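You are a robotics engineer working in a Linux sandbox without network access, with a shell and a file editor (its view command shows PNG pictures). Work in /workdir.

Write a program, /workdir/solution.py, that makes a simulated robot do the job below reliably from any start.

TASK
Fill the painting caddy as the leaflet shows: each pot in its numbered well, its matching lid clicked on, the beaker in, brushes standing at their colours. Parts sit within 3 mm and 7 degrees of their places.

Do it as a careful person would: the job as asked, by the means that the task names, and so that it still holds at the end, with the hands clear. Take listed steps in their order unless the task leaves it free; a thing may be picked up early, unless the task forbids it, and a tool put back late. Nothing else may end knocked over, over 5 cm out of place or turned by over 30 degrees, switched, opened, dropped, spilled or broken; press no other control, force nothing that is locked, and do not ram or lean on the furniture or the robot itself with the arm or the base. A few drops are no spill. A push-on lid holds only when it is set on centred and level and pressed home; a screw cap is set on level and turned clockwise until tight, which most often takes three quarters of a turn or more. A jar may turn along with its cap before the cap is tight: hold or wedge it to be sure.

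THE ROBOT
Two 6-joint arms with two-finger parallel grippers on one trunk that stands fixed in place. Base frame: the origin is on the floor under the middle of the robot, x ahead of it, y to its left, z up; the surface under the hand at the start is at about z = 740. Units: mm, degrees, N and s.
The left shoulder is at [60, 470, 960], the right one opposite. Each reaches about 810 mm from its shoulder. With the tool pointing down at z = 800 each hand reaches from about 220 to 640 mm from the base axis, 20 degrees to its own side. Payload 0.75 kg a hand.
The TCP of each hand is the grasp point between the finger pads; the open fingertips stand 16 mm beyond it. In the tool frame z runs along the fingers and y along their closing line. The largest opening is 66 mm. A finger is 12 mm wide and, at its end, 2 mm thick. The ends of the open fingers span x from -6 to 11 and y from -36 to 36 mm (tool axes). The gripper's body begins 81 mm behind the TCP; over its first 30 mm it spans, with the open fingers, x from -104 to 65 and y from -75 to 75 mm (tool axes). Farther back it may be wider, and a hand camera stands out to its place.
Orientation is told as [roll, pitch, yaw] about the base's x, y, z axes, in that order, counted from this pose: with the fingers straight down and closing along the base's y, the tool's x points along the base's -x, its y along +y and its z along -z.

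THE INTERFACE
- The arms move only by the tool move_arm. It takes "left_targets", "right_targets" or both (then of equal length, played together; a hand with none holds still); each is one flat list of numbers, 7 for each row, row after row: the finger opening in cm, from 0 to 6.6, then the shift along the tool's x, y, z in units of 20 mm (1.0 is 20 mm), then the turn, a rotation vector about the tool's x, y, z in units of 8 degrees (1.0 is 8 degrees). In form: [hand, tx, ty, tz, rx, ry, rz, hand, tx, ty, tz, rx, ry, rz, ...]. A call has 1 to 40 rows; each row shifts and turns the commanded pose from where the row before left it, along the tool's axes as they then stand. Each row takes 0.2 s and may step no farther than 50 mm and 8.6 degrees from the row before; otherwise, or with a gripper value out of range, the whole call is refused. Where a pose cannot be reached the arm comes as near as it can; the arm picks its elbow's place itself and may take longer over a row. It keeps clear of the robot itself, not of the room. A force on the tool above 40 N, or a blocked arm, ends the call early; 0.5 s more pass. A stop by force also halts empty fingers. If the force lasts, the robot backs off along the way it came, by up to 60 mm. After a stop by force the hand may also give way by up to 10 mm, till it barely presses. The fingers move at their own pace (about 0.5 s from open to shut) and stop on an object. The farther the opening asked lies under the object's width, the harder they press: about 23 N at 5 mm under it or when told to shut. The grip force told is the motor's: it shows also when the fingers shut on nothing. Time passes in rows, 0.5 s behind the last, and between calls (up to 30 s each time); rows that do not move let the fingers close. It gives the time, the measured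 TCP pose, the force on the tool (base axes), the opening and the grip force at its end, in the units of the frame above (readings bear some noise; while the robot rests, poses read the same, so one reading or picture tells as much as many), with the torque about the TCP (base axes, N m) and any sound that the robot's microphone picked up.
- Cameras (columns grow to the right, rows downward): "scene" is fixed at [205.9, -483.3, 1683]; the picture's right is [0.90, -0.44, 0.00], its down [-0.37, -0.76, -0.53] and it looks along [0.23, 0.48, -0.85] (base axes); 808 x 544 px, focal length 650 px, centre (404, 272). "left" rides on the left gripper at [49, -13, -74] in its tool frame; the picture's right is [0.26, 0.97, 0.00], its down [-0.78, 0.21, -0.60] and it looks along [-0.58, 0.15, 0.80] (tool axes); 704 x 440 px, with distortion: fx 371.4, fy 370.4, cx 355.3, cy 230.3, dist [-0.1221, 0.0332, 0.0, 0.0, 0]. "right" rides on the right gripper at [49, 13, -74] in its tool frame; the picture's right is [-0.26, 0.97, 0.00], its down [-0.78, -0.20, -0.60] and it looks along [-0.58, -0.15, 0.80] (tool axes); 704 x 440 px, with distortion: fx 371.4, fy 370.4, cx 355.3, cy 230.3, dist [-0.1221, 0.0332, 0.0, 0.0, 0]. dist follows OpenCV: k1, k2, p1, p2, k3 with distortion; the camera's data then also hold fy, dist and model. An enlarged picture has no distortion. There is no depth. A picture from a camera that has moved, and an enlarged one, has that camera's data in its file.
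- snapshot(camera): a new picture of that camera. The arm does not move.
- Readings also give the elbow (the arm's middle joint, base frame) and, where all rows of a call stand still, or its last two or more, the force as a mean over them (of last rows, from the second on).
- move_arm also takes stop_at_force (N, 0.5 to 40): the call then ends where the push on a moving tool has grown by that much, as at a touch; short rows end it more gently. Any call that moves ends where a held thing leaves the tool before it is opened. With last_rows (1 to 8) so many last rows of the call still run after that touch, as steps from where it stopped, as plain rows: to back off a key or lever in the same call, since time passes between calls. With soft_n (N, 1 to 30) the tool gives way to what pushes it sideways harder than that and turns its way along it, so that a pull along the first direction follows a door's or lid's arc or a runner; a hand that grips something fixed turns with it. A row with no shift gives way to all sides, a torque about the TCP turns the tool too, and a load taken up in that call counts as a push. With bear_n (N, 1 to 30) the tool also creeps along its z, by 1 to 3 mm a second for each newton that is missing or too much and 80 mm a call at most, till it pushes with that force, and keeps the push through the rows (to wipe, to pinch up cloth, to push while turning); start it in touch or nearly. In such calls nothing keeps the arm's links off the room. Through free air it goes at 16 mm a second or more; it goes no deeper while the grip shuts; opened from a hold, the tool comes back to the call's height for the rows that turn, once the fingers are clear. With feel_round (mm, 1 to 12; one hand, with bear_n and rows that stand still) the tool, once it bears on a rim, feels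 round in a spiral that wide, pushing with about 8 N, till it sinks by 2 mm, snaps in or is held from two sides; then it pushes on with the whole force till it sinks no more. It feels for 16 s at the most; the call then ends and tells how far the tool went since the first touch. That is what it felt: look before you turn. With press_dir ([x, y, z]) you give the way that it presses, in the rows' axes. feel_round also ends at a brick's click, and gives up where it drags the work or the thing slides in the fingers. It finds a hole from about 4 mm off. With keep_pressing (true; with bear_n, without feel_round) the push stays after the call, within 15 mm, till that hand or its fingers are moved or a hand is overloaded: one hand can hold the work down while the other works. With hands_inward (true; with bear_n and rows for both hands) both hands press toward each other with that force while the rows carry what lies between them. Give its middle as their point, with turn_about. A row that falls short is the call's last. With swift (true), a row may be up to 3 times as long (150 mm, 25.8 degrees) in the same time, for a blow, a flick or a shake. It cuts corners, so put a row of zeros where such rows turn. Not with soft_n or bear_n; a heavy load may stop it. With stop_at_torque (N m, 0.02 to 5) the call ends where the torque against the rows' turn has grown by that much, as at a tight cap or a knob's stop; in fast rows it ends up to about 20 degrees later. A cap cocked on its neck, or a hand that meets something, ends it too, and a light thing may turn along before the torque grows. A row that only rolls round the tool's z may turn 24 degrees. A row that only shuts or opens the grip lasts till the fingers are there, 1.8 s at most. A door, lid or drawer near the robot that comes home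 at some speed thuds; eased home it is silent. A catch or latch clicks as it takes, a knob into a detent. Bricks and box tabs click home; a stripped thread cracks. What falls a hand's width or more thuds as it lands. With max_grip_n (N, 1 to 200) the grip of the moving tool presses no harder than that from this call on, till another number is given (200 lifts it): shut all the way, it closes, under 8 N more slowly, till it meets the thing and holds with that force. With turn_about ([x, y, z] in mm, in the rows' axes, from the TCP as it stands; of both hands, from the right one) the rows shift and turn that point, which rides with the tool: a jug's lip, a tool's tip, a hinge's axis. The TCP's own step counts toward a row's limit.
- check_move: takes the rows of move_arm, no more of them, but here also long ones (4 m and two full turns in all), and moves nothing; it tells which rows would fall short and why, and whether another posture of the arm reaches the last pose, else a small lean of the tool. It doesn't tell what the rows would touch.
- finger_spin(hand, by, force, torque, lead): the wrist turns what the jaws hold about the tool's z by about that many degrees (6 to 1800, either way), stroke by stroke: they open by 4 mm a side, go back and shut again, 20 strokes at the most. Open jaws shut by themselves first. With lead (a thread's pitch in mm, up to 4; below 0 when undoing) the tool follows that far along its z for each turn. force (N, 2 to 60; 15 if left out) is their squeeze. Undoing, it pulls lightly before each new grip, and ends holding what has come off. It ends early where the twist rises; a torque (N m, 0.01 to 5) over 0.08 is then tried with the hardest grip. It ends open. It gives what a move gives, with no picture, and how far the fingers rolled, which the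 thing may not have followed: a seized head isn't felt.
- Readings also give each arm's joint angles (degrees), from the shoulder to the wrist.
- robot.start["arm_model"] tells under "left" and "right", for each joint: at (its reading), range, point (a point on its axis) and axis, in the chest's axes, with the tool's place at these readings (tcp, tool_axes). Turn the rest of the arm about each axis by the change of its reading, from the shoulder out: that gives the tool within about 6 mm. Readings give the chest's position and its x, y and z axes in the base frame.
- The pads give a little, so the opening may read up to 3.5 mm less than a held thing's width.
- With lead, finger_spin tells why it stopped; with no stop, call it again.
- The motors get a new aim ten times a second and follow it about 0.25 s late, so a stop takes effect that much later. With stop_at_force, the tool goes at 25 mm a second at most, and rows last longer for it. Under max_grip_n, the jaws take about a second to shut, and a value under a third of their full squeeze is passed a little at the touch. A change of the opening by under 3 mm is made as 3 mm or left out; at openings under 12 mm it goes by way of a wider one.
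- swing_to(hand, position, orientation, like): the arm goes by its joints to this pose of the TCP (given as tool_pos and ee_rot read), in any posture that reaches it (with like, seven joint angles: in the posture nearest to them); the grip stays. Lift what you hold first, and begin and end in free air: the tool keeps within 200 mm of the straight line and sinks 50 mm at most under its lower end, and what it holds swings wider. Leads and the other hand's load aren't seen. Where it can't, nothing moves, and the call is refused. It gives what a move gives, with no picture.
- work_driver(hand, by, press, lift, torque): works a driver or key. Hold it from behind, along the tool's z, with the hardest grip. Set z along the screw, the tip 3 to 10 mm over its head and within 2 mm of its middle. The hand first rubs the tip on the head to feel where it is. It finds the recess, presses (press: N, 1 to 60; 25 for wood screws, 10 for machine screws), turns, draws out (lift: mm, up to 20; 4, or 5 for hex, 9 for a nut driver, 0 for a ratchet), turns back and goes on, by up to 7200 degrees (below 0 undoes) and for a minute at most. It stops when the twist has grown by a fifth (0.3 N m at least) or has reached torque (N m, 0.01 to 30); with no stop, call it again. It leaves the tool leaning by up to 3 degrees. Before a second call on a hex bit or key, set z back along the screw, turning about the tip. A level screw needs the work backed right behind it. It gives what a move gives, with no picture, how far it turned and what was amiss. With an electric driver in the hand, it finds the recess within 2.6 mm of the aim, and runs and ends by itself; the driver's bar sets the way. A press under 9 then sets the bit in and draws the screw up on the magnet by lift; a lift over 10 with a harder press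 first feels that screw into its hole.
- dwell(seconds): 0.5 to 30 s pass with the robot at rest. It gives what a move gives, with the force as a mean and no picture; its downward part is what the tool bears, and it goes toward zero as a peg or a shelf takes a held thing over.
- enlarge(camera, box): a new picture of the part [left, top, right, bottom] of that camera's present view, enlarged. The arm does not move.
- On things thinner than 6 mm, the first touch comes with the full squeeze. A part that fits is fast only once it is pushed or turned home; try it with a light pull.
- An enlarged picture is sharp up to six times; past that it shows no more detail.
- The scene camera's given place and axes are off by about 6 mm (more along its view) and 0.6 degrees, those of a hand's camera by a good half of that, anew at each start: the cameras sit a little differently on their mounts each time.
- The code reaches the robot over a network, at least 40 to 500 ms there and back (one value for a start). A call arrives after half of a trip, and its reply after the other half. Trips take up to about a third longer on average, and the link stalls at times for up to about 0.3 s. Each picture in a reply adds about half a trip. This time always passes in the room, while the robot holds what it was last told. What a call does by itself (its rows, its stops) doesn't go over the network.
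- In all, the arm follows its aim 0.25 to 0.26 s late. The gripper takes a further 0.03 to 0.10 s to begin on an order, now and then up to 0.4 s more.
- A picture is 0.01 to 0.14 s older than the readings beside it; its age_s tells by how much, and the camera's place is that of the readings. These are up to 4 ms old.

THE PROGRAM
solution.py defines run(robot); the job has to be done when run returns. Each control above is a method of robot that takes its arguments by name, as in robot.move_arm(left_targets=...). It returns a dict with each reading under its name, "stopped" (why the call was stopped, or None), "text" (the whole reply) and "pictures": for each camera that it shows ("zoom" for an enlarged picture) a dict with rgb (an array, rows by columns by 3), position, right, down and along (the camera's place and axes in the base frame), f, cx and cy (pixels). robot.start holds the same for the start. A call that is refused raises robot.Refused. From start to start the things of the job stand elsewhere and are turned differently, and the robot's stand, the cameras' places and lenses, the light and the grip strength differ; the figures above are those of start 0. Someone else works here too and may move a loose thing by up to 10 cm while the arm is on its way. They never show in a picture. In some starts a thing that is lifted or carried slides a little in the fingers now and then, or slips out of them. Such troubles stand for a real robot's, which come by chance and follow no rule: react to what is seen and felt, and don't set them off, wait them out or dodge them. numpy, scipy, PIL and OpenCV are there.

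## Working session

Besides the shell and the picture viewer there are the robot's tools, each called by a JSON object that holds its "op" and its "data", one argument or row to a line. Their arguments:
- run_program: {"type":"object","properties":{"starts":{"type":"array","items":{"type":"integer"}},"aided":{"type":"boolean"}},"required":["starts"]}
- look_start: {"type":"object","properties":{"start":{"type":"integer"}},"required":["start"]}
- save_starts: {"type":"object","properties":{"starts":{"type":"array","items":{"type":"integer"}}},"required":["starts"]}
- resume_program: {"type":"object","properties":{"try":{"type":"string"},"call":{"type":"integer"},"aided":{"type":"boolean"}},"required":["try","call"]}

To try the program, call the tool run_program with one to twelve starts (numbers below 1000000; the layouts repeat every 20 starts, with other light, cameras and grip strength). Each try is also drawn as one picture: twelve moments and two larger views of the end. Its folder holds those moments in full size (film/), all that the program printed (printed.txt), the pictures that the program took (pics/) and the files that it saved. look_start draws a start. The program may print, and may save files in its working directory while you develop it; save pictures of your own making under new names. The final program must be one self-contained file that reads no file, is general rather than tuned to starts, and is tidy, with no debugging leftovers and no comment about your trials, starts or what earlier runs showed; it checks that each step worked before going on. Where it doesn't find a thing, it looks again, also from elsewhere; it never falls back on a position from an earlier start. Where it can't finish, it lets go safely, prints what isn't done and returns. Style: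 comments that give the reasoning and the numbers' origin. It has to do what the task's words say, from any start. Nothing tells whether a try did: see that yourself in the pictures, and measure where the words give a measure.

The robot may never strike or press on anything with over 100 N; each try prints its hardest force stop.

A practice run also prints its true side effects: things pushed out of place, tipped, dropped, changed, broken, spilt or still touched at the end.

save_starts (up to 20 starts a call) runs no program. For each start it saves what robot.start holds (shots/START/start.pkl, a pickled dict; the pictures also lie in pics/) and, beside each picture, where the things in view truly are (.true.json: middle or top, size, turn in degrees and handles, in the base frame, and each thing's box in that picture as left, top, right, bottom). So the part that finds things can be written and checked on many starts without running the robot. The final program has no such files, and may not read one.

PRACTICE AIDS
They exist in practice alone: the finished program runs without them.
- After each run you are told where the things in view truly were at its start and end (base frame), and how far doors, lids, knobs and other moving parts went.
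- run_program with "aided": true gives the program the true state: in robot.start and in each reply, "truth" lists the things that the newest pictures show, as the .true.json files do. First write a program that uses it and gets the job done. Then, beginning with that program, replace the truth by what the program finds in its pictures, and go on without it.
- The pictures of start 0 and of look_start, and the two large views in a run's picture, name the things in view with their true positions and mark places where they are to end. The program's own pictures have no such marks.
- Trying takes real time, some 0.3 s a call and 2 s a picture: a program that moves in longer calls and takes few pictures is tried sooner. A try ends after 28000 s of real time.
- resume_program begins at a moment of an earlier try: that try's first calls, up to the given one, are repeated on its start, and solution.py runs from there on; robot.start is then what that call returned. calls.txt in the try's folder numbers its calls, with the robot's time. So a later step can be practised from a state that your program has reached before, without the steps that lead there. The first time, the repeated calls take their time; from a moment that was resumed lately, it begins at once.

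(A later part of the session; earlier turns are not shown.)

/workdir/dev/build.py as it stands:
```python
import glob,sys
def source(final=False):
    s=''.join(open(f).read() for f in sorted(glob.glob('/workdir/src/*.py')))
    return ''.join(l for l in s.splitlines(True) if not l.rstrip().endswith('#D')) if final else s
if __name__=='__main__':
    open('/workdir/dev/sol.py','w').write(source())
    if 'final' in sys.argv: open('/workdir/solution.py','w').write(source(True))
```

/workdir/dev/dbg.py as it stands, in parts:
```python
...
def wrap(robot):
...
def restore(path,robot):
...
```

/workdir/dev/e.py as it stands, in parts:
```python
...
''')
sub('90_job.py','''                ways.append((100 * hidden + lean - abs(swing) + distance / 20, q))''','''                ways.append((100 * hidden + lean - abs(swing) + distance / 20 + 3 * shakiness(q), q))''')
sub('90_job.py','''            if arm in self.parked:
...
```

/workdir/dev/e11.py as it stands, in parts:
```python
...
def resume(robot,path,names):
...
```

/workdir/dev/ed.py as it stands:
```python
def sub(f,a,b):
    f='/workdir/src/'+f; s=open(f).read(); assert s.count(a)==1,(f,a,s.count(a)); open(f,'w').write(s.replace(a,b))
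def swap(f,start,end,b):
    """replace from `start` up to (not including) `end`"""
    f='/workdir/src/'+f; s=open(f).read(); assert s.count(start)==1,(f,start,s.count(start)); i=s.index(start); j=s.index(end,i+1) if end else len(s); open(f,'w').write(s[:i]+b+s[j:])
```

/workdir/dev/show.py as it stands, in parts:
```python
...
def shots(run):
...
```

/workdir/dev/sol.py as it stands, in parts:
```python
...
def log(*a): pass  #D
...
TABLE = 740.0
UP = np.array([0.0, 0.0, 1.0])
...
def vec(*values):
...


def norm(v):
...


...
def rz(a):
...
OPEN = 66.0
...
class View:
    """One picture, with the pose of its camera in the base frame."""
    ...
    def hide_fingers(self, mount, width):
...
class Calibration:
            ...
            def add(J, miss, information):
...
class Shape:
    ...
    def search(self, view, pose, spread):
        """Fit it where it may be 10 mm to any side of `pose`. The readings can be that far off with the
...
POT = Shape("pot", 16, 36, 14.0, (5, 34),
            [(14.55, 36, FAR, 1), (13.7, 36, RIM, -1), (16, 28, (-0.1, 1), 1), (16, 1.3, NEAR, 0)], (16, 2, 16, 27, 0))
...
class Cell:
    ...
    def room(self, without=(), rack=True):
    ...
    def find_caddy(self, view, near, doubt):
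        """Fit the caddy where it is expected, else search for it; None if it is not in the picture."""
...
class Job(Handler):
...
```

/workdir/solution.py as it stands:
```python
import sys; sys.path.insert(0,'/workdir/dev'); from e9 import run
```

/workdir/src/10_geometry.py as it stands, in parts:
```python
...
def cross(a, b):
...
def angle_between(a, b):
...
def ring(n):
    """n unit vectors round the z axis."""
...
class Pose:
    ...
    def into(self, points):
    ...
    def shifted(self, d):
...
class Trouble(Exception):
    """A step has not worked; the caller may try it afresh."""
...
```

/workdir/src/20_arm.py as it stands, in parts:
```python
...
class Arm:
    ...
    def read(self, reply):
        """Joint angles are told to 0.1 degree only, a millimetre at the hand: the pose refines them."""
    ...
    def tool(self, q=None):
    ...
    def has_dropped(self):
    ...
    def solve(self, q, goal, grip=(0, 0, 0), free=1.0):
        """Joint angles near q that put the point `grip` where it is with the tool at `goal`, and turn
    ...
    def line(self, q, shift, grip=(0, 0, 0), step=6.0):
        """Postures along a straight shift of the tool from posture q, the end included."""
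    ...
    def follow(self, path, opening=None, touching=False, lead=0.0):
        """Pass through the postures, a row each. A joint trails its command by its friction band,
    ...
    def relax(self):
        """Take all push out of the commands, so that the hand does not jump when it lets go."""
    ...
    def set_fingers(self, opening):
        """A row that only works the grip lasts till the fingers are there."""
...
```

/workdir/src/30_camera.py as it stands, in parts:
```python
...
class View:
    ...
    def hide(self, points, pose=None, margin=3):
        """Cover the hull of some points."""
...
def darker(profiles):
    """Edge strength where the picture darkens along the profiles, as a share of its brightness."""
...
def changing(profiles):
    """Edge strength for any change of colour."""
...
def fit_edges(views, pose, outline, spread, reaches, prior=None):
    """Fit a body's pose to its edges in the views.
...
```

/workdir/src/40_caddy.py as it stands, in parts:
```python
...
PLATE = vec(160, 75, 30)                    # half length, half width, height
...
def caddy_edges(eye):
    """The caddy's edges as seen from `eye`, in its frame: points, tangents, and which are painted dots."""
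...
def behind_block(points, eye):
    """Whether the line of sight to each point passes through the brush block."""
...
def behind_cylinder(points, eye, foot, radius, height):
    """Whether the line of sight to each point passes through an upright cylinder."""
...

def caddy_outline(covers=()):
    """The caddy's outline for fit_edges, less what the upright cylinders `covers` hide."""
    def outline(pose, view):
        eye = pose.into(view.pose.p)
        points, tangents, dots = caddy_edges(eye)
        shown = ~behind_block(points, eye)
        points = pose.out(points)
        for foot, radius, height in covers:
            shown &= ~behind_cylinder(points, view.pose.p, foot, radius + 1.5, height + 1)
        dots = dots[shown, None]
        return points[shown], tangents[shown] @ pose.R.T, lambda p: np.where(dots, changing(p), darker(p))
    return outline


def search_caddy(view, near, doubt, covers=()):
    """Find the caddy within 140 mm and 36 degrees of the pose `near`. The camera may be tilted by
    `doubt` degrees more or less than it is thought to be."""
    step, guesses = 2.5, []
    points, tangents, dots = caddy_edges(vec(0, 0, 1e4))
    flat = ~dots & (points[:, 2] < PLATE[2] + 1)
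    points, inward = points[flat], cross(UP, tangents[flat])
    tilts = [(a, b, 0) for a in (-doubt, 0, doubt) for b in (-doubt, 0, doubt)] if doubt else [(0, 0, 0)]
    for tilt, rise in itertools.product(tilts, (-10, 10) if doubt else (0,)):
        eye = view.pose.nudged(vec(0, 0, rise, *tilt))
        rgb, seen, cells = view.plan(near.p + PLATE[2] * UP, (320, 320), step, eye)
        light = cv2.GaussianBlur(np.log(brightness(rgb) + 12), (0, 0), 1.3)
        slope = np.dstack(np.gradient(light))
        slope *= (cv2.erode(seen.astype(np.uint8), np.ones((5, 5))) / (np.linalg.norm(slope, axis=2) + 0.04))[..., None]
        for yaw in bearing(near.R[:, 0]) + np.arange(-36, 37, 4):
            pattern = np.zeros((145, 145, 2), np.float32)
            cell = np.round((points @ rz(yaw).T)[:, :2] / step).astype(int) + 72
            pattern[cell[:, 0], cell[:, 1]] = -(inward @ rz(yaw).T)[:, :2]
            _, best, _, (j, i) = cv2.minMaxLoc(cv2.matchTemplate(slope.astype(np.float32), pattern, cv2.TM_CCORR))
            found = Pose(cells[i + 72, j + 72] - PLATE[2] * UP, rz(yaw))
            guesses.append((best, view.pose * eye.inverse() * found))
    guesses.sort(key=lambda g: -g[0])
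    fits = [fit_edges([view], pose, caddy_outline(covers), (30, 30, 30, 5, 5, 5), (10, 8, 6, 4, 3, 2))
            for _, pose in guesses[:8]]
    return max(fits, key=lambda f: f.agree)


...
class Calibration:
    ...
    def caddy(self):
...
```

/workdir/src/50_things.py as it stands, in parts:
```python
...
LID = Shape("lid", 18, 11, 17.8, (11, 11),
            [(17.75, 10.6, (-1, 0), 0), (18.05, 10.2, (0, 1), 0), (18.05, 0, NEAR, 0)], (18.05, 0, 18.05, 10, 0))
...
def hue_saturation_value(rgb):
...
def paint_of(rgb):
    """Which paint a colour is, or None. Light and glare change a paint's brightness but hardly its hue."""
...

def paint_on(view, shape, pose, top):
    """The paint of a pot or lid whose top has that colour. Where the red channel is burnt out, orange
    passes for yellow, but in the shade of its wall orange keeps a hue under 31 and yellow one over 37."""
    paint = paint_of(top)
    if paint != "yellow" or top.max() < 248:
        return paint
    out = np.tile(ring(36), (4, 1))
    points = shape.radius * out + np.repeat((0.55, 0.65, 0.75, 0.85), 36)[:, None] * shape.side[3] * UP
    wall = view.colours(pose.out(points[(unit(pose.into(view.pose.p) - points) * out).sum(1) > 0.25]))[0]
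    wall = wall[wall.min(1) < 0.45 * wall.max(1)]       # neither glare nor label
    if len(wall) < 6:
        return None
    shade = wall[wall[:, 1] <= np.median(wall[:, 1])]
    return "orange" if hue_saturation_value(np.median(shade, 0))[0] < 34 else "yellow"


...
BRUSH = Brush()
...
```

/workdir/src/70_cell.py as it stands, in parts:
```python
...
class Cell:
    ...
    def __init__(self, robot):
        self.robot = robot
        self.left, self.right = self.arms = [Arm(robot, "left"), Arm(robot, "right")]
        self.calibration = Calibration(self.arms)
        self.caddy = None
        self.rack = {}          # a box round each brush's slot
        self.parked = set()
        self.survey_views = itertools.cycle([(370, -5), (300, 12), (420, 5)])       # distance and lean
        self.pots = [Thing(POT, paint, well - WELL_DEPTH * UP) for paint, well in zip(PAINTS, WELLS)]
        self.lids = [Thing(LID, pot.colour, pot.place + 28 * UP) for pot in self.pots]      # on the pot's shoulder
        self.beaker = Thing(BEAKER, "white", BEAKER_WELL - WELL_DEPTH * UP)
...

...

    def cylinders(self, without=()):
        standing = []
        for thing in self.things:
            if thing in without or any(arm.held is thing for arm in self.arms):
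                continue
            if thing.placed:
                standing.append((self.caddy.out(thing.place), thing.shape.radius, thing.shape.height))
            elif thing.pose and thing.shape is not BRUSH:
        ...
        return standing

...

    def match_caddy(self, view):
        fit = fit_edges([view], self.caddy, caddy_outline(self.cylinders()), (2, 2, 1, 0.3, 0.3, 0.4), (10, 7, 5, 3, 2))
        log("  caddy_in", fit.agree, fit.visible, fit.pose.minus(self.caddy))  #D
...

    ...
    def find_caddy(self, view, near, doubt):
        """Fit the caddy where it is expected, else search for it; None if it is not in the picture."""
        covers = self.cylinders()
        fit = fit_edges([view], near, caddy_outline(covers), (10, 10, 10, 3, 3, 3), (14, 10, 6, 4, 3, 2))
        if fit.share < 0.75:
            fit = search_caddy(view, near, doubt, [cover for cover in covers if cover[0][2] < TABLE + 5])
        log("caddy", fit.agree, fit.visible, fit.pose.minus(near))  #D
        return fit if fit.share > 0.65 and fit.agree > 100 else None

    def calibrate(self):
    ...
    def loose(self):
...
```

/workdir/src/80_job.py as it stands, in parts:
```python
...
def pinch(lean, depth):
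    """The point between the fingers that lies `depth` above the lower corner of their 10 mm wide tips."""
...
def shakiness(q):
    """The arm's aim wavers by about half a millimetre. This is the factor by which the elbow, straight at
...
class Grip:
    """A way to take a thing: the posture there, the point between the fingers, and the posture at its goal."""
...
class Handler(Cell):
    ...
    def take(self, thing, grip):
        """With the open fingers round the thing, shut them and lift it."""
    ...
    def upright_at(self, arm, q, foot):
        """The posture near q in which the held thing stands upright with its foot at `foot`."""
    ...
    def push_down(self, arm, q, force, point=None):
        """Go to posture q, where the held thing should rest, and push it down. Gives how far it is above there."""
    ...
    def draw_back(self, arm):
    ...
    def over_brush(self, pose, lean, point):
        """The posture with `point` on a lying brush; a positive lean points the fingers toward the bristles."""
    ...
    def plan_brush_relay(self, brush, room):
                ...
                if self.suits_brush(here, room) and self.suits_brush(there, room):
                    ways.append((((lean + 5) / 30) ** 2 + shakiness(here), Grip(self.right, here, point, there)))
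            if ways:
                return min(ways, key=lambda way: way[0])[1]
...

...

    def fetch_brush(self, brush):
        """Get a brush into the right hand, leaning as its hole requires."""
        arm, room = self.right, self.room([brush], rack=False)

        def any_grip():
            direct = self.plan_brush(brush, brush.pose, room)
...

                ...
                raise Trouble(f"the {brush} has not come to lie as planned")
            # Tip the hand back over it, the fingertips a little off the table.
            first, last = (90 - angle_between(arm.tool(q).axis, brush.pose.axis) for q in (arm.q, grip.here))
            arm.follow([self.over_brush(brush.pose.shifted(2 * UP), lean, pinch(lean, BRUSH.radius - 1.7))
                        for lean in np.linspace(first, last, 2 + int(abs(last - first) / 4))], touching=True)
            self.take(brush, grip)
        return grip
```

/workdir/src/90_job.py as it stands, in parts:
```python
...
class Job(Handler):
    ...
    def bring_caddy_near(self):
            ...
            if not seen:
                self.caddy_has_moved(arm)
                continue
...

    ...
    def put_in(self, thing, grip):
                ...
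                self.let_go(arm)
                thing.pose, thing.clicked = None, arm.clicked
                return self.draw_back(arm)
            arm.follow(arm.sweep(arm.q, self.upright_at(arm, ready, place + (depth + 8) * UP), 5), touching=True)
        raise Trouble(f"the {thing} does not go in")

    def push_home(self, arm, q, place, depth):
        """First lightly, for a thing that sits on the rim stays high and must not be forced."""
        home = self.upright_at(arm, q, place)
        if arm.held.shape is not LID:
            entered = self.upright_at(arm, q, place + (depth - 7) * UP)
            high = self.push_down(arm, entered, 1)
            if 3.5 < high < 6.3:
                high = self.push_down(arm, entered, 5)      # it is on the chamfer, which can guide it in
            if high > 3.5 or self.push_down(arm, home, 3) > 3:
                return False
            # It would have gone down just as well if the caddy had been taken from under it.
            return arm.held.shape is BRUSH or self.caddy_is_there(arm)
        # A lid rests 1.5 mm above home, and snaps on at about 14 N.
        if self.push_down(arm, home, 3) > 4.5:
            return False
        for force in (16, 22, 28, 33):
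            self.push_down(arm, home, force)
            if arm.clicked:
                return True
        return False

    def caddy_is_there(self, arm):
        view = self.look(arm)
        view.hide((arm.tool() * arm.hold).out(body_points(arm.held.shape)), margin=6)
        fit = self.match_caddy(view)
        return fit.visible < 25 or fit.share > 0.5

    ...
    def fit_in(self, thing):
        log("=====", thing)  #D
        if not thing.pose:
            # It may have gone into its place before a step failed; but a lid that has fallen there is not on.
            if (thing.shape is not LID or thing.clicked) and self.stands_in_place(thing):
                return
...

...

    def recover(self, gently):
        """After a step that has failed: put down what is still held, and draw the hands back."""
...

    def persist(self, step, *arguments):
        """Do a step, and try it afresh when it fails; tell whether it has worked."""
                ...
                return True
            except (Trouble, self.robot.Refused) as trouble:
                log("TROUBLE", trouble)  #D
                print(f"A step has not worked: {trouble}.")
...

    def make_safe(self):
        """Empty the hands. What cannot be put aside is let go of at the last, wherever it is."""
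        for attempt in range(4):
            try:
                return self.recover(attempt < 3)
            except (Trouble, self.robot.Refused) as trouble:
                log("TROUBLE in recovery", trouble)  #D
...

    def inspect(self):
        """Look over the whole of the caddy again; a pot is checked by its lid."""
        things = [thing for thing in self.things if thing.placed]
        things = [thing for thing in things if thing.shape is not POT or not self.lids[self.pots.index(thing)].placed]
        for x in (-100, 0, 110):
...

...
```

```bash
cd /workdir/dev; cat > /tmp/p.py <<'E'
import sys; sys.path.insert(0,'/workdir/dev')
from ed import *
swap('50_things.py','def paint_on(','    out = np.tile(ring(36)','''def paint_on(view, shape, pose, top):
    """The paint of a pot or lid whose top has that colour. Where the red channel is burnt out, orange passes
    for yellow, and in a glare both are as pale as the wood. But in the shade of their walls they stay deep,
    orange with a hue under 31 and yellow with one over 37."""
    paint, (hue, saturation, value) = paint_of(top), hue_saturation_value(top)
    washed_out = paint is None and 12 < hue < 80 and saturation > 0.2 and value > 190
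    if not washed_out and (paint != "yellow" or value < 248):
        return paint
''')
sub('50_things.py','''    wall = wall[wall.min(1) < 0.45 * wall.max(1)]       # neither glare nor label
''','''    wall = wall[wall.min(1) < (0.3 if washed_out else 0.45) * wall.max(1)]      # not glare, label or wood
''')
swap('90_job.py','    def push_home(','    def caddy_is_there','''    def push_home(self, arm, q, place, depth):
        """First lightly, for a thing that sits on the rim stays high and must not be forced."""
        home = self.upright_at(arm, q, place)
        if arm.held.shape is LID:
            return self.press_lid(arm, home)
        entered = self.upright_at(arm, q, place + (depth - 7) * UP)
        high = self.push_down(arm, entered, 1)
        if 3.5 < high < 6.3:
            high = self.push_down(arm, entered, 5)      # it is on the chamfer, which can guide it in
        if high > 3.5 or self.push_down(arm, home, 3) > 3:
            return False
        # It would have gone down just as well if the caddy had been taken from under it.
        return arm.held.shape is BRUSH or self.caddy_is_there(arm)

    def press_lid(self, arm, home):
        """Press the lid on; tell whether to let go of it. It rests 1.5 mm above home and snaps on at about
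        14 N, to which the joints' friction adds. Fingers that have slid down it would lift the pot."""
        if self.push_down(arm, home, 3) > 4.5:
            return False
        try:
            return any(self.push_down(arm, home, force) < -5 or arm.clicked for force in (16, 22, 28, 33))
        except Trouble:     # stopped by force: they have slid down to the plate
            return True

''')
sub('90_job.py','''                thing.pose, thing.clicked = None, arm.clicked
                return self.draw_back(arm)
''','''                thing.pose, thing.clicked = None, arm.clicked
                self.draw_back(arm)
                if thing.shape is LID and not thing.clicked:
                    raise Trouble(f"the {thing} has not clicked on")
                return
''')
sub('80_job.py','''            # Tip the hand back over it, the fingertips a little off the table.
            first, last = (90 - angle_between(arm.tool(q).axis, brush.pose.axis) for q in (arm.q, grip.here))
            arm.follow([self.over_brush(brush.pose.shifted(2 * UP), lean, pinch(lean, BRUSH.radius - 1.7))
                        for lean in np.linspace(first, last, 2 + int(abs(last - first) / 4))], touching=True)
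            self.take(brush, grip)
''','''            self.tip_back(brush, grip.here)
            self.take(brush, grip)
''')
sub('80_job.py','''    def fetch_brush(self, brush):
''','''    def tip_back(self, brush, q):
        """Tip the open hand to posture q about the lying brush, the fingertips a little off the table."""
        arm, path = self.right, []
        first, last = (90 - angle_between(arm.tool(at).axis, brush.pose.axis) for at in (arm.q, q))
        for t in np.linspace(0, 1, 2 + int(abs(last - first) / 4)):
            lean = first + (last - first) * t
            point = pinch(lean, BRUSH.radius - 1.7)
            goal = arm.tool(self.over_brush(brush.pose.shifted(2 * UP), lean, point))
            path.append(arm.solve(arm.q + (q - arm.q) * t, goal, point, free=0.05))
        arm.follow(path, touching=True)

    def fetch_brush(self, brush):
''')
sub('80_job.py','''                    ways.append((((lean + 5) / 30) ** 2 + shakiness(here), Grip(self.right, here, point, there)))
''','''                    # From a wrist that is bent backward, tipping the hand would pass through the straight one.
                    cost = ((lean + 5) / 30) ** 2 + shakiness(here) + (there[4] < 0)
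                    ways.append((cost, Grip(self.right, here, point, there)))
''')
E
python3 /tmp/p.py; python3 build.py; python3 lint.py; sed -i "/^HUES\['orange'\]/d" t33.py; python3 t32.py | grep -v uneven; timeout 500 python3 t33.py 033 032 2>&1 | tail
```

```text
2185 lines; longest 120 over 120: 0
unused def run
unused local fetch_brush {'arm'}
376 find 8 [2] [1.   1.07 1.15]
    [309.82  54.85 739.28] 47 64 [242.8  206.23 186.13] [ 21.28   0.23 242.8 ] None
    [308.86  55.1  739.41] 45 63 [243.09 207.23 187.35] [ 21.4    0.23 243.09] None
378 find 12 [3] [1.   1.07 1.14]
    [310.13  54.91 739.39] 63 74 [226.99 159.82 114.88] [ 24.05   0.49 226.99] orange
    [310.11  54.99 739.46] 66 74 [227.   159.82 114.88] [ 24.05   0.49 227.  ] orange
424 survey 12 [3] [1.   1.06 1.13]
    [309.91  54.68 739.51] 64 73 [219.74 156.07 114.25] [ 23.79   0.48 219.74] orange
    [309.91  54.78 739.65] 64 73 [219.78 156.06 114.2 ] [ 23.79   0.48 219.78] orange
671 survey 7 [0] [1.   1.14 1.25]
    [310.83  53.67 739.72] 57 58 [254.55 160.84  98.94] [ 23.87   0.61 254.55] orange
    [310.81  53.64 739.75] 57 58 [254.56 160.84  98.92] [ 23.87   0.61 254.56] orange
3013 215 refind_caddy pot yellow [-128.5   41.8   16.2] 79/108
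3013 215 refind_caddy pot yellow [-112.6   35.    29.8] 73/108
181 pictures
```

```bash
cd /workdir/dev; python3 - <<'E'
from ed import *
sub('80_job.py','''        arm, room = self.right, self.room([brush], rack=False)

        def any_grip''','''        room = self.room([brush], rack=False)

        def any_grip''')
E
python3 build.py; python3 lint.py; cat e11.py; grep DUMP ../runs/033_start3015/log.txt | sed -n 9,12p
cat > e13.py <<'E'
"""lid press with a weak grip, so that the fingers slide"""
import e11,sol
def run(robot):
    press=sol.Job.press_lid; n=[0]
    def weak(self,arm,home):
        n[0]+=1
        if n[0] in (1,3):
            self.robot.move_arm(left_targets=[0]*7,max_grip_n=6 if n[0]==1 else 10)
            try: return press(self,arm,home)
            finally: self.robot.move_arm(left_targets=[0]*7,max_grip_n=200)
        return press(self,arm,home)
    sol.Job.press_lid=weak
    e11.resume(robot,'033_start3015/orange_lid',['red lid','pink lid','purple lid'])
E
echo "import sys; sys.path.insert(0,'/workdir/dev'); from e13 import run" > ../solution.py
```

```text
2185 lines; longest 120 over 120: 0
unused def run
import dbg,sol,traceback,time
def resume(robot,path,names):
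    robot=dbg.wrap(robot); J=dbg.restore('/workdir/runs/'+path+'.job',robot); sol.dump=dbg.dump
    try:
        for t in J.things:
            if str(t) in names: sol.log('RESULT',t,J.persist(J.fit_in,t))
    except Exception: sol.log('FAILED',traceback.format_exc())
[234] DUMP black_pot
[253] DUMP yellow_lid
[296] DUMP orange_lid
[380] DUMP red_lid
```

{"op": "resume_program", "data": {
  "try": "033_start3015",
  "call": 296
}}

```text
start 3015: the program ran to its end; ended at 599 s after 154 calls; force stops 0; side effects: none; picture: runs/034_start3015/film.png
truly, at the start (base frame, mm): painting caddy middle [554.0, 104.0, 764.0], turned -83.0 degrees; yellow paint pot middle [546.0, 387.0, 758.0], turned -86.0 degrees; orange paint pot middle [407.0, 381.0, 758.0], turned -144.0 degrees; red paint pot middle [632.0, 538.0, 758.0], turned -26.0 degrees; pink paint pot middle [366.0, 263.0, 758.0], turned -124.0 degrees; purple paint pot middle [551.0, 534.0, 758.0], turned -118.0 degrees; blue paint pot middle [479.0, 466.0, 758.0], turned -48.0 degrees; green paint pot middle [440.0, 307.0, 758.0], turned -99.0 degrees; black paint pot middle [500.0, 319.0, 758.0], turned -99.0 degrees; rinse beaker middle [631.0, 369.0, 775.0], turned -55.0 degrees; teal class brush middle [588.0, -309.0, 756.0], turned -103.0 degrees; white class brush middle [579.0, -352.0, 756.0], turned -103.0 degrees; orange class brush middle [598.0, -265.0, 756.0], turned -103.0 degrees; yellow pot lid middle [418.0, -49.0, 745.0], turned -101.0 degrees; orange pot lid middle [666.0, -116.0, 745.0], turned -92.0 degrees; red pot lid middle [344.0, -50.0, 745.0], turned -65.0 degrees
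truly, at the end (base frame, mm): painting caddy middle [554.0, 104.0, 764.0], turned -83.0 degrees; yellow paint pot middle [580.0, 236.0, 774.0], turned -116.0 degrees; orange paint pot middle [587.0, 181.0, 774.0], turned -157.0 degrees; red paint pot middle [593.0, 125.0, 774.0], turned -84.0 degrees; purple paint pot middle [513.0, 228.0, 774.0], turned -154.0 degrees; blue paint pot middle [520.0, 172.0, 774.0], turned -81.0 degrees; green paint pot middle [526.0, 116.0, 774.0], turned -113.0 degrees; rinse beaker middle [631.0, 369.0, 775.0], turned -55.0 degrees; teal class brush middle [588.0, -309.0, 756.0], turned -103.0 degrees; white class brush middle [579.0, -352.0, 756.0], turned -103.0 degrees; orange class brush middle [598.0, -265.0, 756.0], turned -103.0 degrees; yellow pot lid middle [580.0, 236.0, 790.0], turned -69.0 degrees; orange pot lid middle [587.0, 181.0, 790.0], turned -39.0 degrees; red pot lid middle [593.0, 125.0, 790.0], turned -39.0 degrees; purple pot lid middle [513.0, 228.0, 790.0], turned -29.0 degrees; black pot lid middle [482.0, -107.0, 745.0], turned -113.0 degrees
A step has not worked: the red lid has not clicked on.
A step has not worked: the pink lid has not clicked on.
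```

```bash
cd /workdir; d=$(ls -d runs/034*); cut -c1-170 $d/log.txt | grep -v "caddy_in\|hover\|close\|shut\|ready" | head -60
```

```text
[0] ===== red lid
[2] fetch red lid [-62.    48.22  76.93  -0.    30.85   0.  ] [-33.2   51.28  61.07   0.    43.64  -0.  ]
[10]   hold 53 54 0 0 [-0.57  0.48  0.88 -0.22 -0.18  0.  ] 35.3
[10]   pot 52 57 [ 0.17 -0.72  0.02]
[13]   pushed 3 [ 0.26 -0.55 -0.25] [0.  0.3 6.6] 36.0 False
[14]   pushed 16 [ -4.77   2.57 -15.63] [-6.1  4.5 10.5] 33.6 False
[18] TROUBLE the red lid has not clicked on
[21] ===== red lid
[27]   on caddy [(68, 74, array([-15.58,  42.02,  45.22])), (67, 74, array([-15.32,  41.54,  44.7 ]))]
[29] fetch red lid [-33.29  51.16  61.24   0.    43.6   -0.  ] [-33.2   51.28  61.07   0.    43.64  -0.  ]
[38]   hold 53 55 0 0 [ 1.1  -0.24  1.17  2.4  -2.06  0.  ] 35.0
[38]   pot 54 58 [ 0.45 -0.98  0.07]
[40]   pushed 3 [-0.06 -0.01  0.16] [-3.1  1.6  5.7] 35.0 False
[41] HEARD snap STOP None []
[41]   pushed 16 [ 0.44  0.12 -1.94] [-1.6  1.3 18. ] 35.0 True
[45]   check red lid 66 72 [ 0.97 -0.57 -0.38  0.28 -0.15  0.  ] red
[45] RESULT red lid True
[45] ===== pink lid
[45] relay pink lid right [400.   0. 740.] 0
[56]   hold 53 56 0 0 [ 0.21  0.18  0.12 -0.26 -0.08 -0.  ] 35.0
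[58]   pushed 1.5 [ 0.34 -0.26  0.05] [-5.8 -7.6  5.7] 35.0 False
[65] fetch pink lid [-54.21  44.03  89.82   0.    12.15  -0.  ] [-33.84  55.07  56.97 -16.93  36.49  28.86]
[76]   hold 49 53 0 0 [ 0.46 -0.85  0.38 -1.    0.37 -0.  ] 35.0
[76]   pot 60 68 [-0.45  0.15  0.11]
[87]   pushed 3 [ 0.15 -0.3   0.89] [-2.1  2.5  6.7] 35.3 False
[88]   pushed 16 [ -3.79   3.77 -17.33] [ 8.9 -5.3  9.4] 33.6 False
[92] TROUBLE the pink lid has not clicked on
[95] ===== pink lid
[101]   on caddy [(67, 74, array([39.8 , 40.78, 46.03])), (53, 63, array([40.2 , 41.22, 45.15]))]
[103] fetch pink lid [-33.88  54.68  57.46 -16.97  36.4   28.91] [-33.84  55.07  56.97 -16.93  36.49  28.86]
[112]   hold 50 53 0 0 [ 0.29 -0.45 -0.99 -0.27 -0.15 -0.  ] 35.0
[112]   pot 55 65 [-0.39  0.36  0.1 ]
[115]   pushed 3 [ 0.03 -0.97  0.73] [ 0.8 -0.2  7. ] 35.0 False
[116] HEARD snap STOP None []
[116]   pushed 16 [ 0.12 -0.87 -0.99] [-5.6  4.4 17.5] 35.0 True
[120]   check pink lid 69 73 [-0.27 -0.4   0.58 -0.44 -0.18 -0.  ] pink
[120] RESULT pink lid True
[120] ===== purple lid
[120] relay purple lid right [400.   0. 740.] 0
[131]   hold 56 56 0 0 [ 0.81  1.03  0.17 -0.05  0.11  0.  ] 35.0
[133]   pushed 1.5 [0.65 0.54 0.25] [0.9 0.7 4. ] 35.0 False
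[139] fetch purple lid [-54.09  53.13  64.07   0.    50.79  -0.  ] [-28.49  35.26  89.58   0.    43.16  -0.  ]
[147]   hold 52 54 0 0 [ 0.96 -0.49 -0.08 -0.47 -0.22  0.  ] 35.3
[147]   pot 48 56 [-0.18  0.23 -0.03]
[149]   pushed 3 [-0.05 -0.27  0.74] [0.4 1.1 7.9] 35.3 False
[150] HEARD snap STOP None []
[150]   pushed 16 [-0.05 -0.46 -1.26] [ 1.9  0.1 17.9] 35.3 True
[154]   check purple lid 63 70 [ 0.37 -0.29 -0.22  0.34  0.04  0.  ] purple
[154] RESULT purple lid True
```

```bash
cd /workdir/dev; cat > t34.py <<'E'
"""refinding a loaded caddy from a wrong expectation"""
import sys,glob,re,base,show,dbg,numpy as np,sol
from sol import *
np.set_printoptions(precision=1,suppress=True,linewidth=200)
def work(d):
    out=[]; rng=np.random.default_rng(1); J=dbg.restore(d+'/orange_brush.job',None); C=J.caddy
    for tag,pic,note in show.shots(d.split('/')[-1]):
        if not re.search('inspect',tag): continue
        pic=dict(pic); pic['rgb']=base.img(pic)[...,::-1].copy()
        v=View(pic,note['eye']); v.hide_fingers(note['mount'],note['width'])
        J.caddy=C.shifted(rng.uniform(30,100)*rz(rng.uniform(0,360))[:,0]); L=[]; sol.log=lambda *a: L.append(a)
        f=J.find_caddy(v,J.caddy,0); out.append('%d/%d%s'%(L[0][1],L[0][2],' FAIL' if not f else '' if norm(f.pose.p-C.p)<3 else ' WRONG'))
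    return d[-4:]+' '+', '.join(out)
if __name__=='__main__':
    from multiprocessing import Pool
    for o in Pool(2).imap(work,sorted(glob.glob('/workdir/runs/032_*'))): print(o,flush=True)
E
timeout 500 python3 t34.py
```

```text
1078 208/369 FAIL, 253/469 FAIL, 86/492 FAIL
3007 192/357 FAIL, 250/452 FAIL, 126/510 FAIL
3008 189/362 FAIL, 258/472 FAIL, 139/442 FAIL
3009 219/423 FAIL, 204/421 FAIL, 199/425 FAIL
3010 156/319 FAIL, 215/441 FAIL, 142/472 FAIL
3011 194/344 FAIL, 227/424 FAIL, 140/486 FAIL
3012 167/339 FAIL, 215/430 FAIL, 120/434 FAIL
3013 169/350 FAIL, 218/455 FAIL, 113/454 FAIL
3014 155/329 FAIL, 206/431 FAIL, 103/453 FAIL
3015 187/332 FAIL, 238/440 FAIL, 103/504 FAIL
3016 187/377 FAIL, 212/445 FAIL, 139/466 FAIL
3017 190/332 FAIL, 235/440 FAIL, 115/412 FAIL
```

```bash
cd /workdir/dev; cat > /tmp/p.py <<'E'
import sys; sys.path.insert(0,'/workdir/dev')
from ed import *
sub('40_caddy.py','''def caddy_outline(covers=()):
    """The caddy's outline for fit_edges, less what the upright cylinders `covers` hide."""
''','''def caddy_outline(covers):
    """The caddy's outline for fit_edges, less what is hidden by the upright cylinders covers(pose)."""
''')
sub('40_caddy.py','''        for foot, radius, height in covers:
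            shown &= ~behind_cylinder(points, view.pose.p, foot, radius + 1.5''','''        for foot, radius, height in covers(pose):
            shown &= ~behind_cylinder(points, view.pose.p, foot, radius + 1.5''')
sub('40_caddy.py','def search_caddy(view, near, doubt, covers=()):','def search_caddy(view, near, doubt, outline):')
sub('40_caddy.py','''    flat = ~dots & (points[:, 2] < PLATE[2] + 1)
    points, inward = points[flat], cross(UP, tangents[flat])
''','''    flat = ~dots & (points[:, 2] < PLATE[2] + 1)
    points, inward = points[flat], cross(UP, tangents[flat])
''')
sub('40_caddy.py','''    fits = [fit_edges([view], pose, caddy_outline(covers), (30, 30, 30, 5, 5, 5), (10, 8, 6, 4, 3, 2))
            for _, pose in guesses[:8]]
''','''    fits = [fit_edges([view], pose, outline, (30, 30, 30, 5, 5, 5), (10, 8, 6, 4, 3, 2)) for _, pose in guesses[:8]]
''')
sub('70_cell.py','''    def cylinders(self, without=()):
        standing = []
''','''    def cylinders(self, without=(), caddy=None):
        """What stands on the table and in the caddy, as (foot, radius, height)."""
        standing = []
''')
sub('70_cell.py','standing.append((self.caddy.out(thing.place)','standing.append(((caddy or self.caddy).out(thing.place)')
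sub('70_cell.py','''        self.rack = {} ''','''        self.outline = caddy_outline(lambda pose: self.cylinders(caddy=pose))
        self.rack = {} ''')
sub('70_cell.py','''caddy_outline(self.cylinders()), (2, 2''','''self.outline, (2, 2''')
sub('70_cell.py','''        covers = self.cylinders()
        fit = fit_edges([view], near, caddy_outline(covers), (10''','''        fit = fit_edges([view], near, self.outline, (10''')
sub('70_cell.py','''[cover for cover in covers if cover[0][2] < TABLE + 5])''','''self.outline)''')
# a method, so that the job can be pickled in practice
sub('70_cell.py','''        self.outline = caddy_outline(lambda pose: self.cylinders(caddy=pose))
''','')
sub('70_cell.py','''    def match_caddy(self, view):
''','''    def outline(self, pose, view):
        return caddy_outline(pose, view, self.cylinders(caddy=pose))

    def match_caddy(self, view):
''')
swap('40_caddy.py','def caddy_outline(','def search_caddy','''def caddy_outline(pose, view, covers):
    """The caddy's outline for fit_edges, less what the upright cylinders `covers` hide."""
    eye = pose.into(view.pose.p)
    points, tangents, dots = caddy_edges(eye)
    shown = ~behind_block(points, eye)
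    points = pose.out(points)
    for foot, radius, height in covers:
        shown &= ~behind_cylinder(points, view.pose.p, foot, radius + 1.5, height + 1)
    dots = dots[shown, None]
    return points[shown], tangents[shown] @ pose.R.T, lambda p: np.where(dots, changing(p), darker(p))


''')
E
python3 /tmp/p.py; python3 build.py; timeout 500 python3 t34.py
```

```text
1078 101/108, 138/147, 38/171 FAIL
3007 95/100 FAIL, 129/139, 48/130 FAIL
3008 83/85 FAIL, 127/138, 56/159 FAIL
3009 104/110, 81/86 FAIL, 90/102 FAIL
3010 69/184 FAIL, 90/99 FAIL, 48/158 FAIL
3011 98/98 FAIL, 118/124, 51/137 FAIL
3012 74/74 FAIL, 102/107, 56/167 FAIL
3013 89/89 FAIL, 108/111, 42/153 FAIL
3014 66/66 FAIL, 89/97 FAIL, 48/151 FAIL
3015 97/103 FAIL, 132/141, 44/130 FAIL
3016 90/94 FAIL, 98/103 FAIL, 42/109 FAIL
3017 97/97 FAIL, 127/134, 61/124 FAIL
```

```bash
cd /workdir/dev; cat > /tmp/p.py <<'E'
import sys; sys.path.insert(0,'/workdir/dev')
from ed import *
sub('70_cell.py','''        return fit if fit.share > 0.65 and fit.agree > 100 else None
''','''        # Of a full caddy few edges show; then nearly all of them have to agree.
        return fit if fit.agree > 60 and fit.share > (0.65 if fit.agree > 100 else 0.85) else None
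''')
s=open('/workdir/src/90_job.py').read().replace('caddy_has_moved','keep_track_of_caddy'); open('/workdir/src/90_job.py','w').write(s)
sub('90_job.py','''        if not thing.pose:
            # It may have gone''','''        if not thing.pose:
            self.keep_track_of_caddy(self.left)
            # It may have gone''')
sub('90_job.py','''        things = [thing for thing in self.things if thing.placed]
        things = [thing for thing in things if thing.shape is not POT''','''        self.keep_track_of_caddy(self.left)
        things = [thing for thing in self.things if thing.placed]
        things = [thing for thing in things if thing.shape is not POT''')
swap('90_job.py','    def recover(self','    def persist(','''    def touch_down(self, arm):
        """Lower the hand by feel, 4 mm at a time, till what it holds rests on something."""
        while arm.tool().p[2] > TABLE + 20:
            if self.push_down(arm, arm.line(arm.q, -4 * UP)[-1], 2) > 2.5:
                return

    def recover(self, put_down):
        """After a step that has failed: put down what is still held, and draw the hands back."""
        for arm in self.arms:
            if arm in self.parked and not arm.held:
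                continue
            self.parked.discard(arm)
            arm.relax()
            if arm.held and put_down and not arm.has_dropped():
                put_down(arm)
                if not arm.held:
                    continue
                arm.relax()
            thing, arm.held = arm.held, None
            arm.set_fingers(min(OPEN, max(arm.opening, arm.width + 13)))
            if thing:
                thing.pose, thing.lies_at, thing.lost_at = None, BRUSH.radius, arm.tool().p
            self.draw_back(arm)

''')
swap('90_job.py','    def make_safe(self','            except (Trouble, self.robot.Refused) as trouble:\n                log("TROUBLE in','''    def make_safe(self):
        """Empty the hands. What cannot be put aside is set down where it is, and at the last just let go of."""
        for put_down in (self.put_aside, self.put_aside, self.touch_down, None):
            try:
                return self.recover(put_down)
''')
E
python3 /tmp/p.py; python3 build.py; python3 lint.py; timeout 500 python3 t34.py | head -5; grep DUMP ../runs/033_start3022/log.txt | sed -n '1,3p;17,21p'
cat > e14.py <<'E'
"""last-resort release; a loaded caddy that is not where it is thought to be"""
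import dbg,sol,traceback
def run(robot):
    robot=dbg.wrap(robot); J=dbg.restore('/workdir/runs/033_start3022/green_lid.job',robot); sol.dump=dbg.dump
    see=sol.Job.see_hold; n=[0]; seen=set()
    def bad(self,arm,view):
        if arm.side=='left' or arm.held.shape is sol.BRUSH:
            k=str(arm.held)
            if k in('black lid','white beaker','teal brush') and k not in seen:
                n[0]+=1
                if n[0]==3: seen.add(k); n[0]=0
                raise sol.Trouble('forced')
        return see(self,arm,view)
    sol.Job.see_hold=bad
    try:
        for t in (J.lids[7],J.beaker,J.brushes[0]): sol.log('RESULT',t,J.persist(J.fit_in,t))
        J.caddy=J.caddy.shifted(sol.vec(50,-60,0)); sol.log('RESULT inspect',J.persist(J.inspect),[str(t) for t in J.loose()])
        J.caddy=J.caddy.shifted(sol.vec(-30,40,0)); t=J.brushes[1]; sol.log('RESULT',t,J.persist(J.fit_in,t))
    except Exception: sol.log('FAILED',traceback.format_exc())
E
echo "import sys; sys.path.insert(0,'/workdir/dev'); from e14 import run" > ../solution.py; grep "DUMP green_lid" ../runs/033_start3022/log.txt
```

```text
2195 lines; longest 120 over 120: 0
unused def run
1078 101/108, 138/147, 38/171 FAIL
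3007 95/100, 129/139, 48/130 FAIL
3008 83/85, 127/138, 56/159 FAIL
3009 104/110, 81/86, 90/102
3010 69/184 FAIL, 90/99, 48/158 FAIL
[49] DUMP survey
[68] DUMP yellow_pot
[94] DUMP orange_pot
[532] DUMP black_lid
[553] DUMP white_beaker
[590] DUMP teal_brush
[627] DUMP white_brush
[664] DUMP orange_brush
[497] DUMP green_lidTraceback (most recent call last):
  File "/workdir/dev/t34.py", line 16, in <module>
    for o in Pool(2).imap(work,sorted(glob.glob('/workdir/runs/032_*'))): print(o,flush=True)
                                                                          ~~~~~^^^^^^^^^^^^^^
BrokenPipeError: [Errno 32] Broken pipe
Exception ignored on flushing sys.stdout:
BrokenPipeError: [Errno 32] Broken pipe
```

{"op": "resume_program", "data": {
  "try": "033_start3022",
  "call": 497
}}

```text
start 3022: the program ran to its end; ended at 1151 s after 277 calls; force stops 0; side effects: none; picture: runs/035_start3022/film.png
truly, at the start (base frame, mm): painting caddy middle [563.0, 107.0, 764.0], turned -107.0 degrees; yellow paint pot middle [565.0, 381.0, 758.0], turned -93.0 degrees; orange paint pot middle [371.0, 372.0, 758.0], turned -109.0 degrees; red paint pot middle [641.0, 438.0, 758.0], turned -64.0 degrees; pink paint pot middle [372.0, 303.0, 758.0], turned -161.0 degrees; purple paint pot middle [500.0, 570.0, 758.0], turned -91.0 degrees; blue paint pot middle [484.0, 448.0, 758.0], turned -48.0 degrees; green paint pot middle [464.0, 387.0, 758.0], turned -90.0 degrees; black paint pot middle [524.0, 325.0, 758.0], turned -87.0 degrees; rinse beaker middle [735.0, 268.0, 775.0], turned -92.0 degrees; teal class brush middle [489.0, -322.0, 756.0], turned -101.0 degrees; white class brush middle [481.0, -365.0, 756.0], turned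 -101.0 degrees; orange class brush middle [498.0, -277.0, 756.0], turned -101.0 degrees; yellow pot lid middle [526.0, -185.0, 745.0], turned -71.0 degrees; orange pot lid middle [679.0, -106.0, 745.0], turned -79.0 degrees; red pot lid middle [403.0, 18.0, 745.0], turned -89.0 degrees
truly, at the end (base frame, mm): painting caddy middle [563.0, 107.0, 764.0], turned -107.0 degrees; orange paint pot middle [625.0, 164.0, 774.0], turned -106.0 degrees; red paint pot middle [608.0, 111.0, 774.0], turned -81.0 degrees; pink paint pot middle [591.0, 57.0, 774.0], turned 158.0 degrees; green paint pot middle [543.0, 130.0, 774.0], turned -129.0 degrees; black paint pot middle [526.0, 77.0, 774.0], turned -126.0 degrees; rinse beaker middle [500.0, 5.0, 791.0], turned -123.0 degrees; teal class brush middle [588.0, 10.0, 836.0], turned -3.0 degrees; white class brush middle [578.0, -18.0, 836.0], turned -62.0 degrees; orange class brush middle [498.0, -279.0, 756.0], turned -101.0 degrees; orange pot lid middle [625.0, 164.0, 790.0], turned -50.0 degrees; red pot lid middle [608.0, 111.0, 790.0], turned -99.0 degrees; pink pot lid middle [591.0, 57.0, 790.0], turned -73.0 degrees; green pot lid middle [543.0, 130.0, 790.0], turned -72.0 degrees; black pot lid middle [526.0, 77.0, 790.0], turned -75.0 degrees; brush rest middle [483.0, -322.0, 749.0], turned -101.0 degrees
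A step has not worked: forced.
The hands are not yet empty and clear: forced.
The hands are not yet empty and clear: forced.
A step has not worked: forced.
The hands are not yet empty and clear: forced.
The hands are not yet empty and clear: forced.
A step has not worked: forced.
The hands are not yet empty and clear: forced.
The hands are not yet empty and clear: forced.
```

```bash
cd /workdir; d=$(ls -d runs/035*); cut -c1-130 $d/log.txt | grep -v "caddy_in\|hover\|close\|shut\|ready\|hold\|check\|seen [pbgwo]" | head -70
```

```text
[0] ===== black lid
[0] relay black lid right [400.   0. 740.] 0
[14]   pushed 1.5 [1.37 0.97 0.28] [ 0.5 -0.5  2.6] 35.0 False
[20] fetch black lid [-53.93  47.32  78.09  -0.    32.59   0.  ] [-38.11  48.65  65.69  -8.96  44.89  22.25]
[28] TROUBLE forced
[32] TROUBLE in recovery forced
[36] TROUBLE in recovery forced
[38]   pushed 2 [-1.25  1.59 -3.38] [-0.8 -0.5  4.1] 35.4 False
[39]   pushed 2 [-1.17  1.59 -2.99] [ 0.6 -1.   2.8] 35.4 False
[40]   pushed 2 [ 0.27 -0.1   0.59] [-7.7  6.5  7. ] 35.4 False
[41]   pushed 2 [ 1.54 -1.36  3.7 ] [-6.1  5.8  9.7] 35.4 False
[44] ===== black lid
[46] caddy 206 208 [ 0.1   0.11  0.08  0.06 -0.   -0.  ]
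[50] fetch black lid [-42.55  37.71  98.28   0.    22.02  -0.  ] [-38.09  48.66  65.68  -8.96  44.9   22.25]
[61]   pot 53 57 [-0.26  0.59  0.01]
[65]   pushed 3 [ 0.07 -0.18  1.46] [-1.4  1.9  8.2] 35.4 False
[66] HEARD snap STOP None []
[66]   pushed 16 [ 0.35 -0.48 -0.05] [-7.2  6.9 18.2] 35.4 True
[70] RESULT black lid True
[70] ===== white beaker
[72] fetch white beaker [-16.72  59.38  49.94   0.    30.68  -0.  ] [-46.58  43.83  77.64   0.    18.52   0.  ]
[80] TROUBLE forced
[85] TROUBLE in recovery forced
[91] TROUBLE in recovery forced
[94]   pushed 2 [-2.03  3.41 -4.15] [-0.75  2.14  2.17] 50.0 False
[96]   pushed 2 [-1.18  2.43 -2.72] [-0.18  0.32  1.95] 50.0 False
[98]   pushed 2 [0.35 0.6  0.51] [-0.48  1.1   6.14] 50.0 False
[100]   pushed 2 [ 0.89 -1.16  3.93] [-1.75  3.25  8.42] 50.0 False
[104] ===== white beaker
[107] caddy 208 209 [ 0.02 -0.06  0.26  0.06 -0.01  0.02]
[117] fetch white beaker [-52.81  36.01  91.05   0.    24.94  -0.  ] [-46.58  48.99  62.43  -0.    40.58   0.  ]
[131]   pushed 1 [ 0.11  0.25 -2.05] [ 0.2 -0.2  3.4] 49.6 False
[132]   pushed 3 [ 0.78 -0.41  0.56] [-3.6  4.6  8. ] 49.6 False
[137] RESULT white beaker True
[137] ===== teal brush
[140]   seen teal brush [ 410.31 -305.93  754.88] 94 99 197 [-2.38  1.1  -1.14]
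[142] fetch teal brush True [13.11 58.54 57.74 11.82 91.47 21.56] [42.3  51.34 68.26  0.    0.4  -0.  ]
[151] TROUBLE forced
[156] TROUBLE in recovery forced
[160] TROUBLE in recovery forced
[162]   pushed 2 [-0.01 -0.21 -1.65] [-9.8 -0.1  2.8] 11.2 False
[163]   pushed 2 [ 0.28  0.19 -1.1 ] [-9.5  0.1  2.3] 11.2 False
[164]   pushed 2 [ 0.02 -0.19 -1.56] [-8.8  0.2  2.8] 11.2 False
[167] ===== teal brush
[170] caddy 181 182 [-0.33  0.22 -0.17  0.13  0.09  0.05]
[179]   seen teal brush [ 379.78 -504.41  748.71] 107 112 298 
[181]   seen teal brush [ 382.86 -505.15  744.36] 110 112 203 [ 3.07 -0.74 -4.34]
[183] fetch teal brush True [-5.52 52.22 71.85 -0.57 85.93 -0.95] [42.31 50.   70.34  0.   -0.34 -0.  ]
[198]   brush 134 142 [-3.18 -1.3   0.79 -0.55  0.61  0.  ] 0
[203]   pushed 1 [-0.57  0.13 -1.06] [-0.44  1.6   4.34] 11.4 False
[205]   pushed 3 [-0.37 -0.54 -1.08] [-4.81 -4.69  5.27] 11.4 False
[213] RESULT teal brush True
[215] caddy 108 113 [-49.58  60.12  -0.06   0.07  -0.06   0.02]
[221] RESULT inspect True ['white brush', 'orange brush']
[221] ===== white brush
[226] fetch white brush True [ 8.56 54.19 65.69  9.95 88.6  17.43] [45.17 47.69 75.73  0.   -3.43  0.  ]
[245] caddy 151 159 [ 29.42 -40.26   0.    -0.06   0.12   0.01]
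[255]   brush 150 166 [-1.23 -1.63 -0.57 -0.39  0.34 -0.  ] 0
[266]   pushed 1 [ 0.56 -0.53  1.22] [-0.79  0.26  5.07] 11.4 False
[268]   pushed 3 [-0.58 -1.25 -2.72] [-6.21 -6.63  5.57] 11.4 False
[277] RESULT white brush True
```

```bash
cd /workdir/dev; python3 build.py; echo "import sys; sys.path.insert(0,'/workdir/dev'); from e9 import run" > ../solution.py
```

```text
(no output)
```

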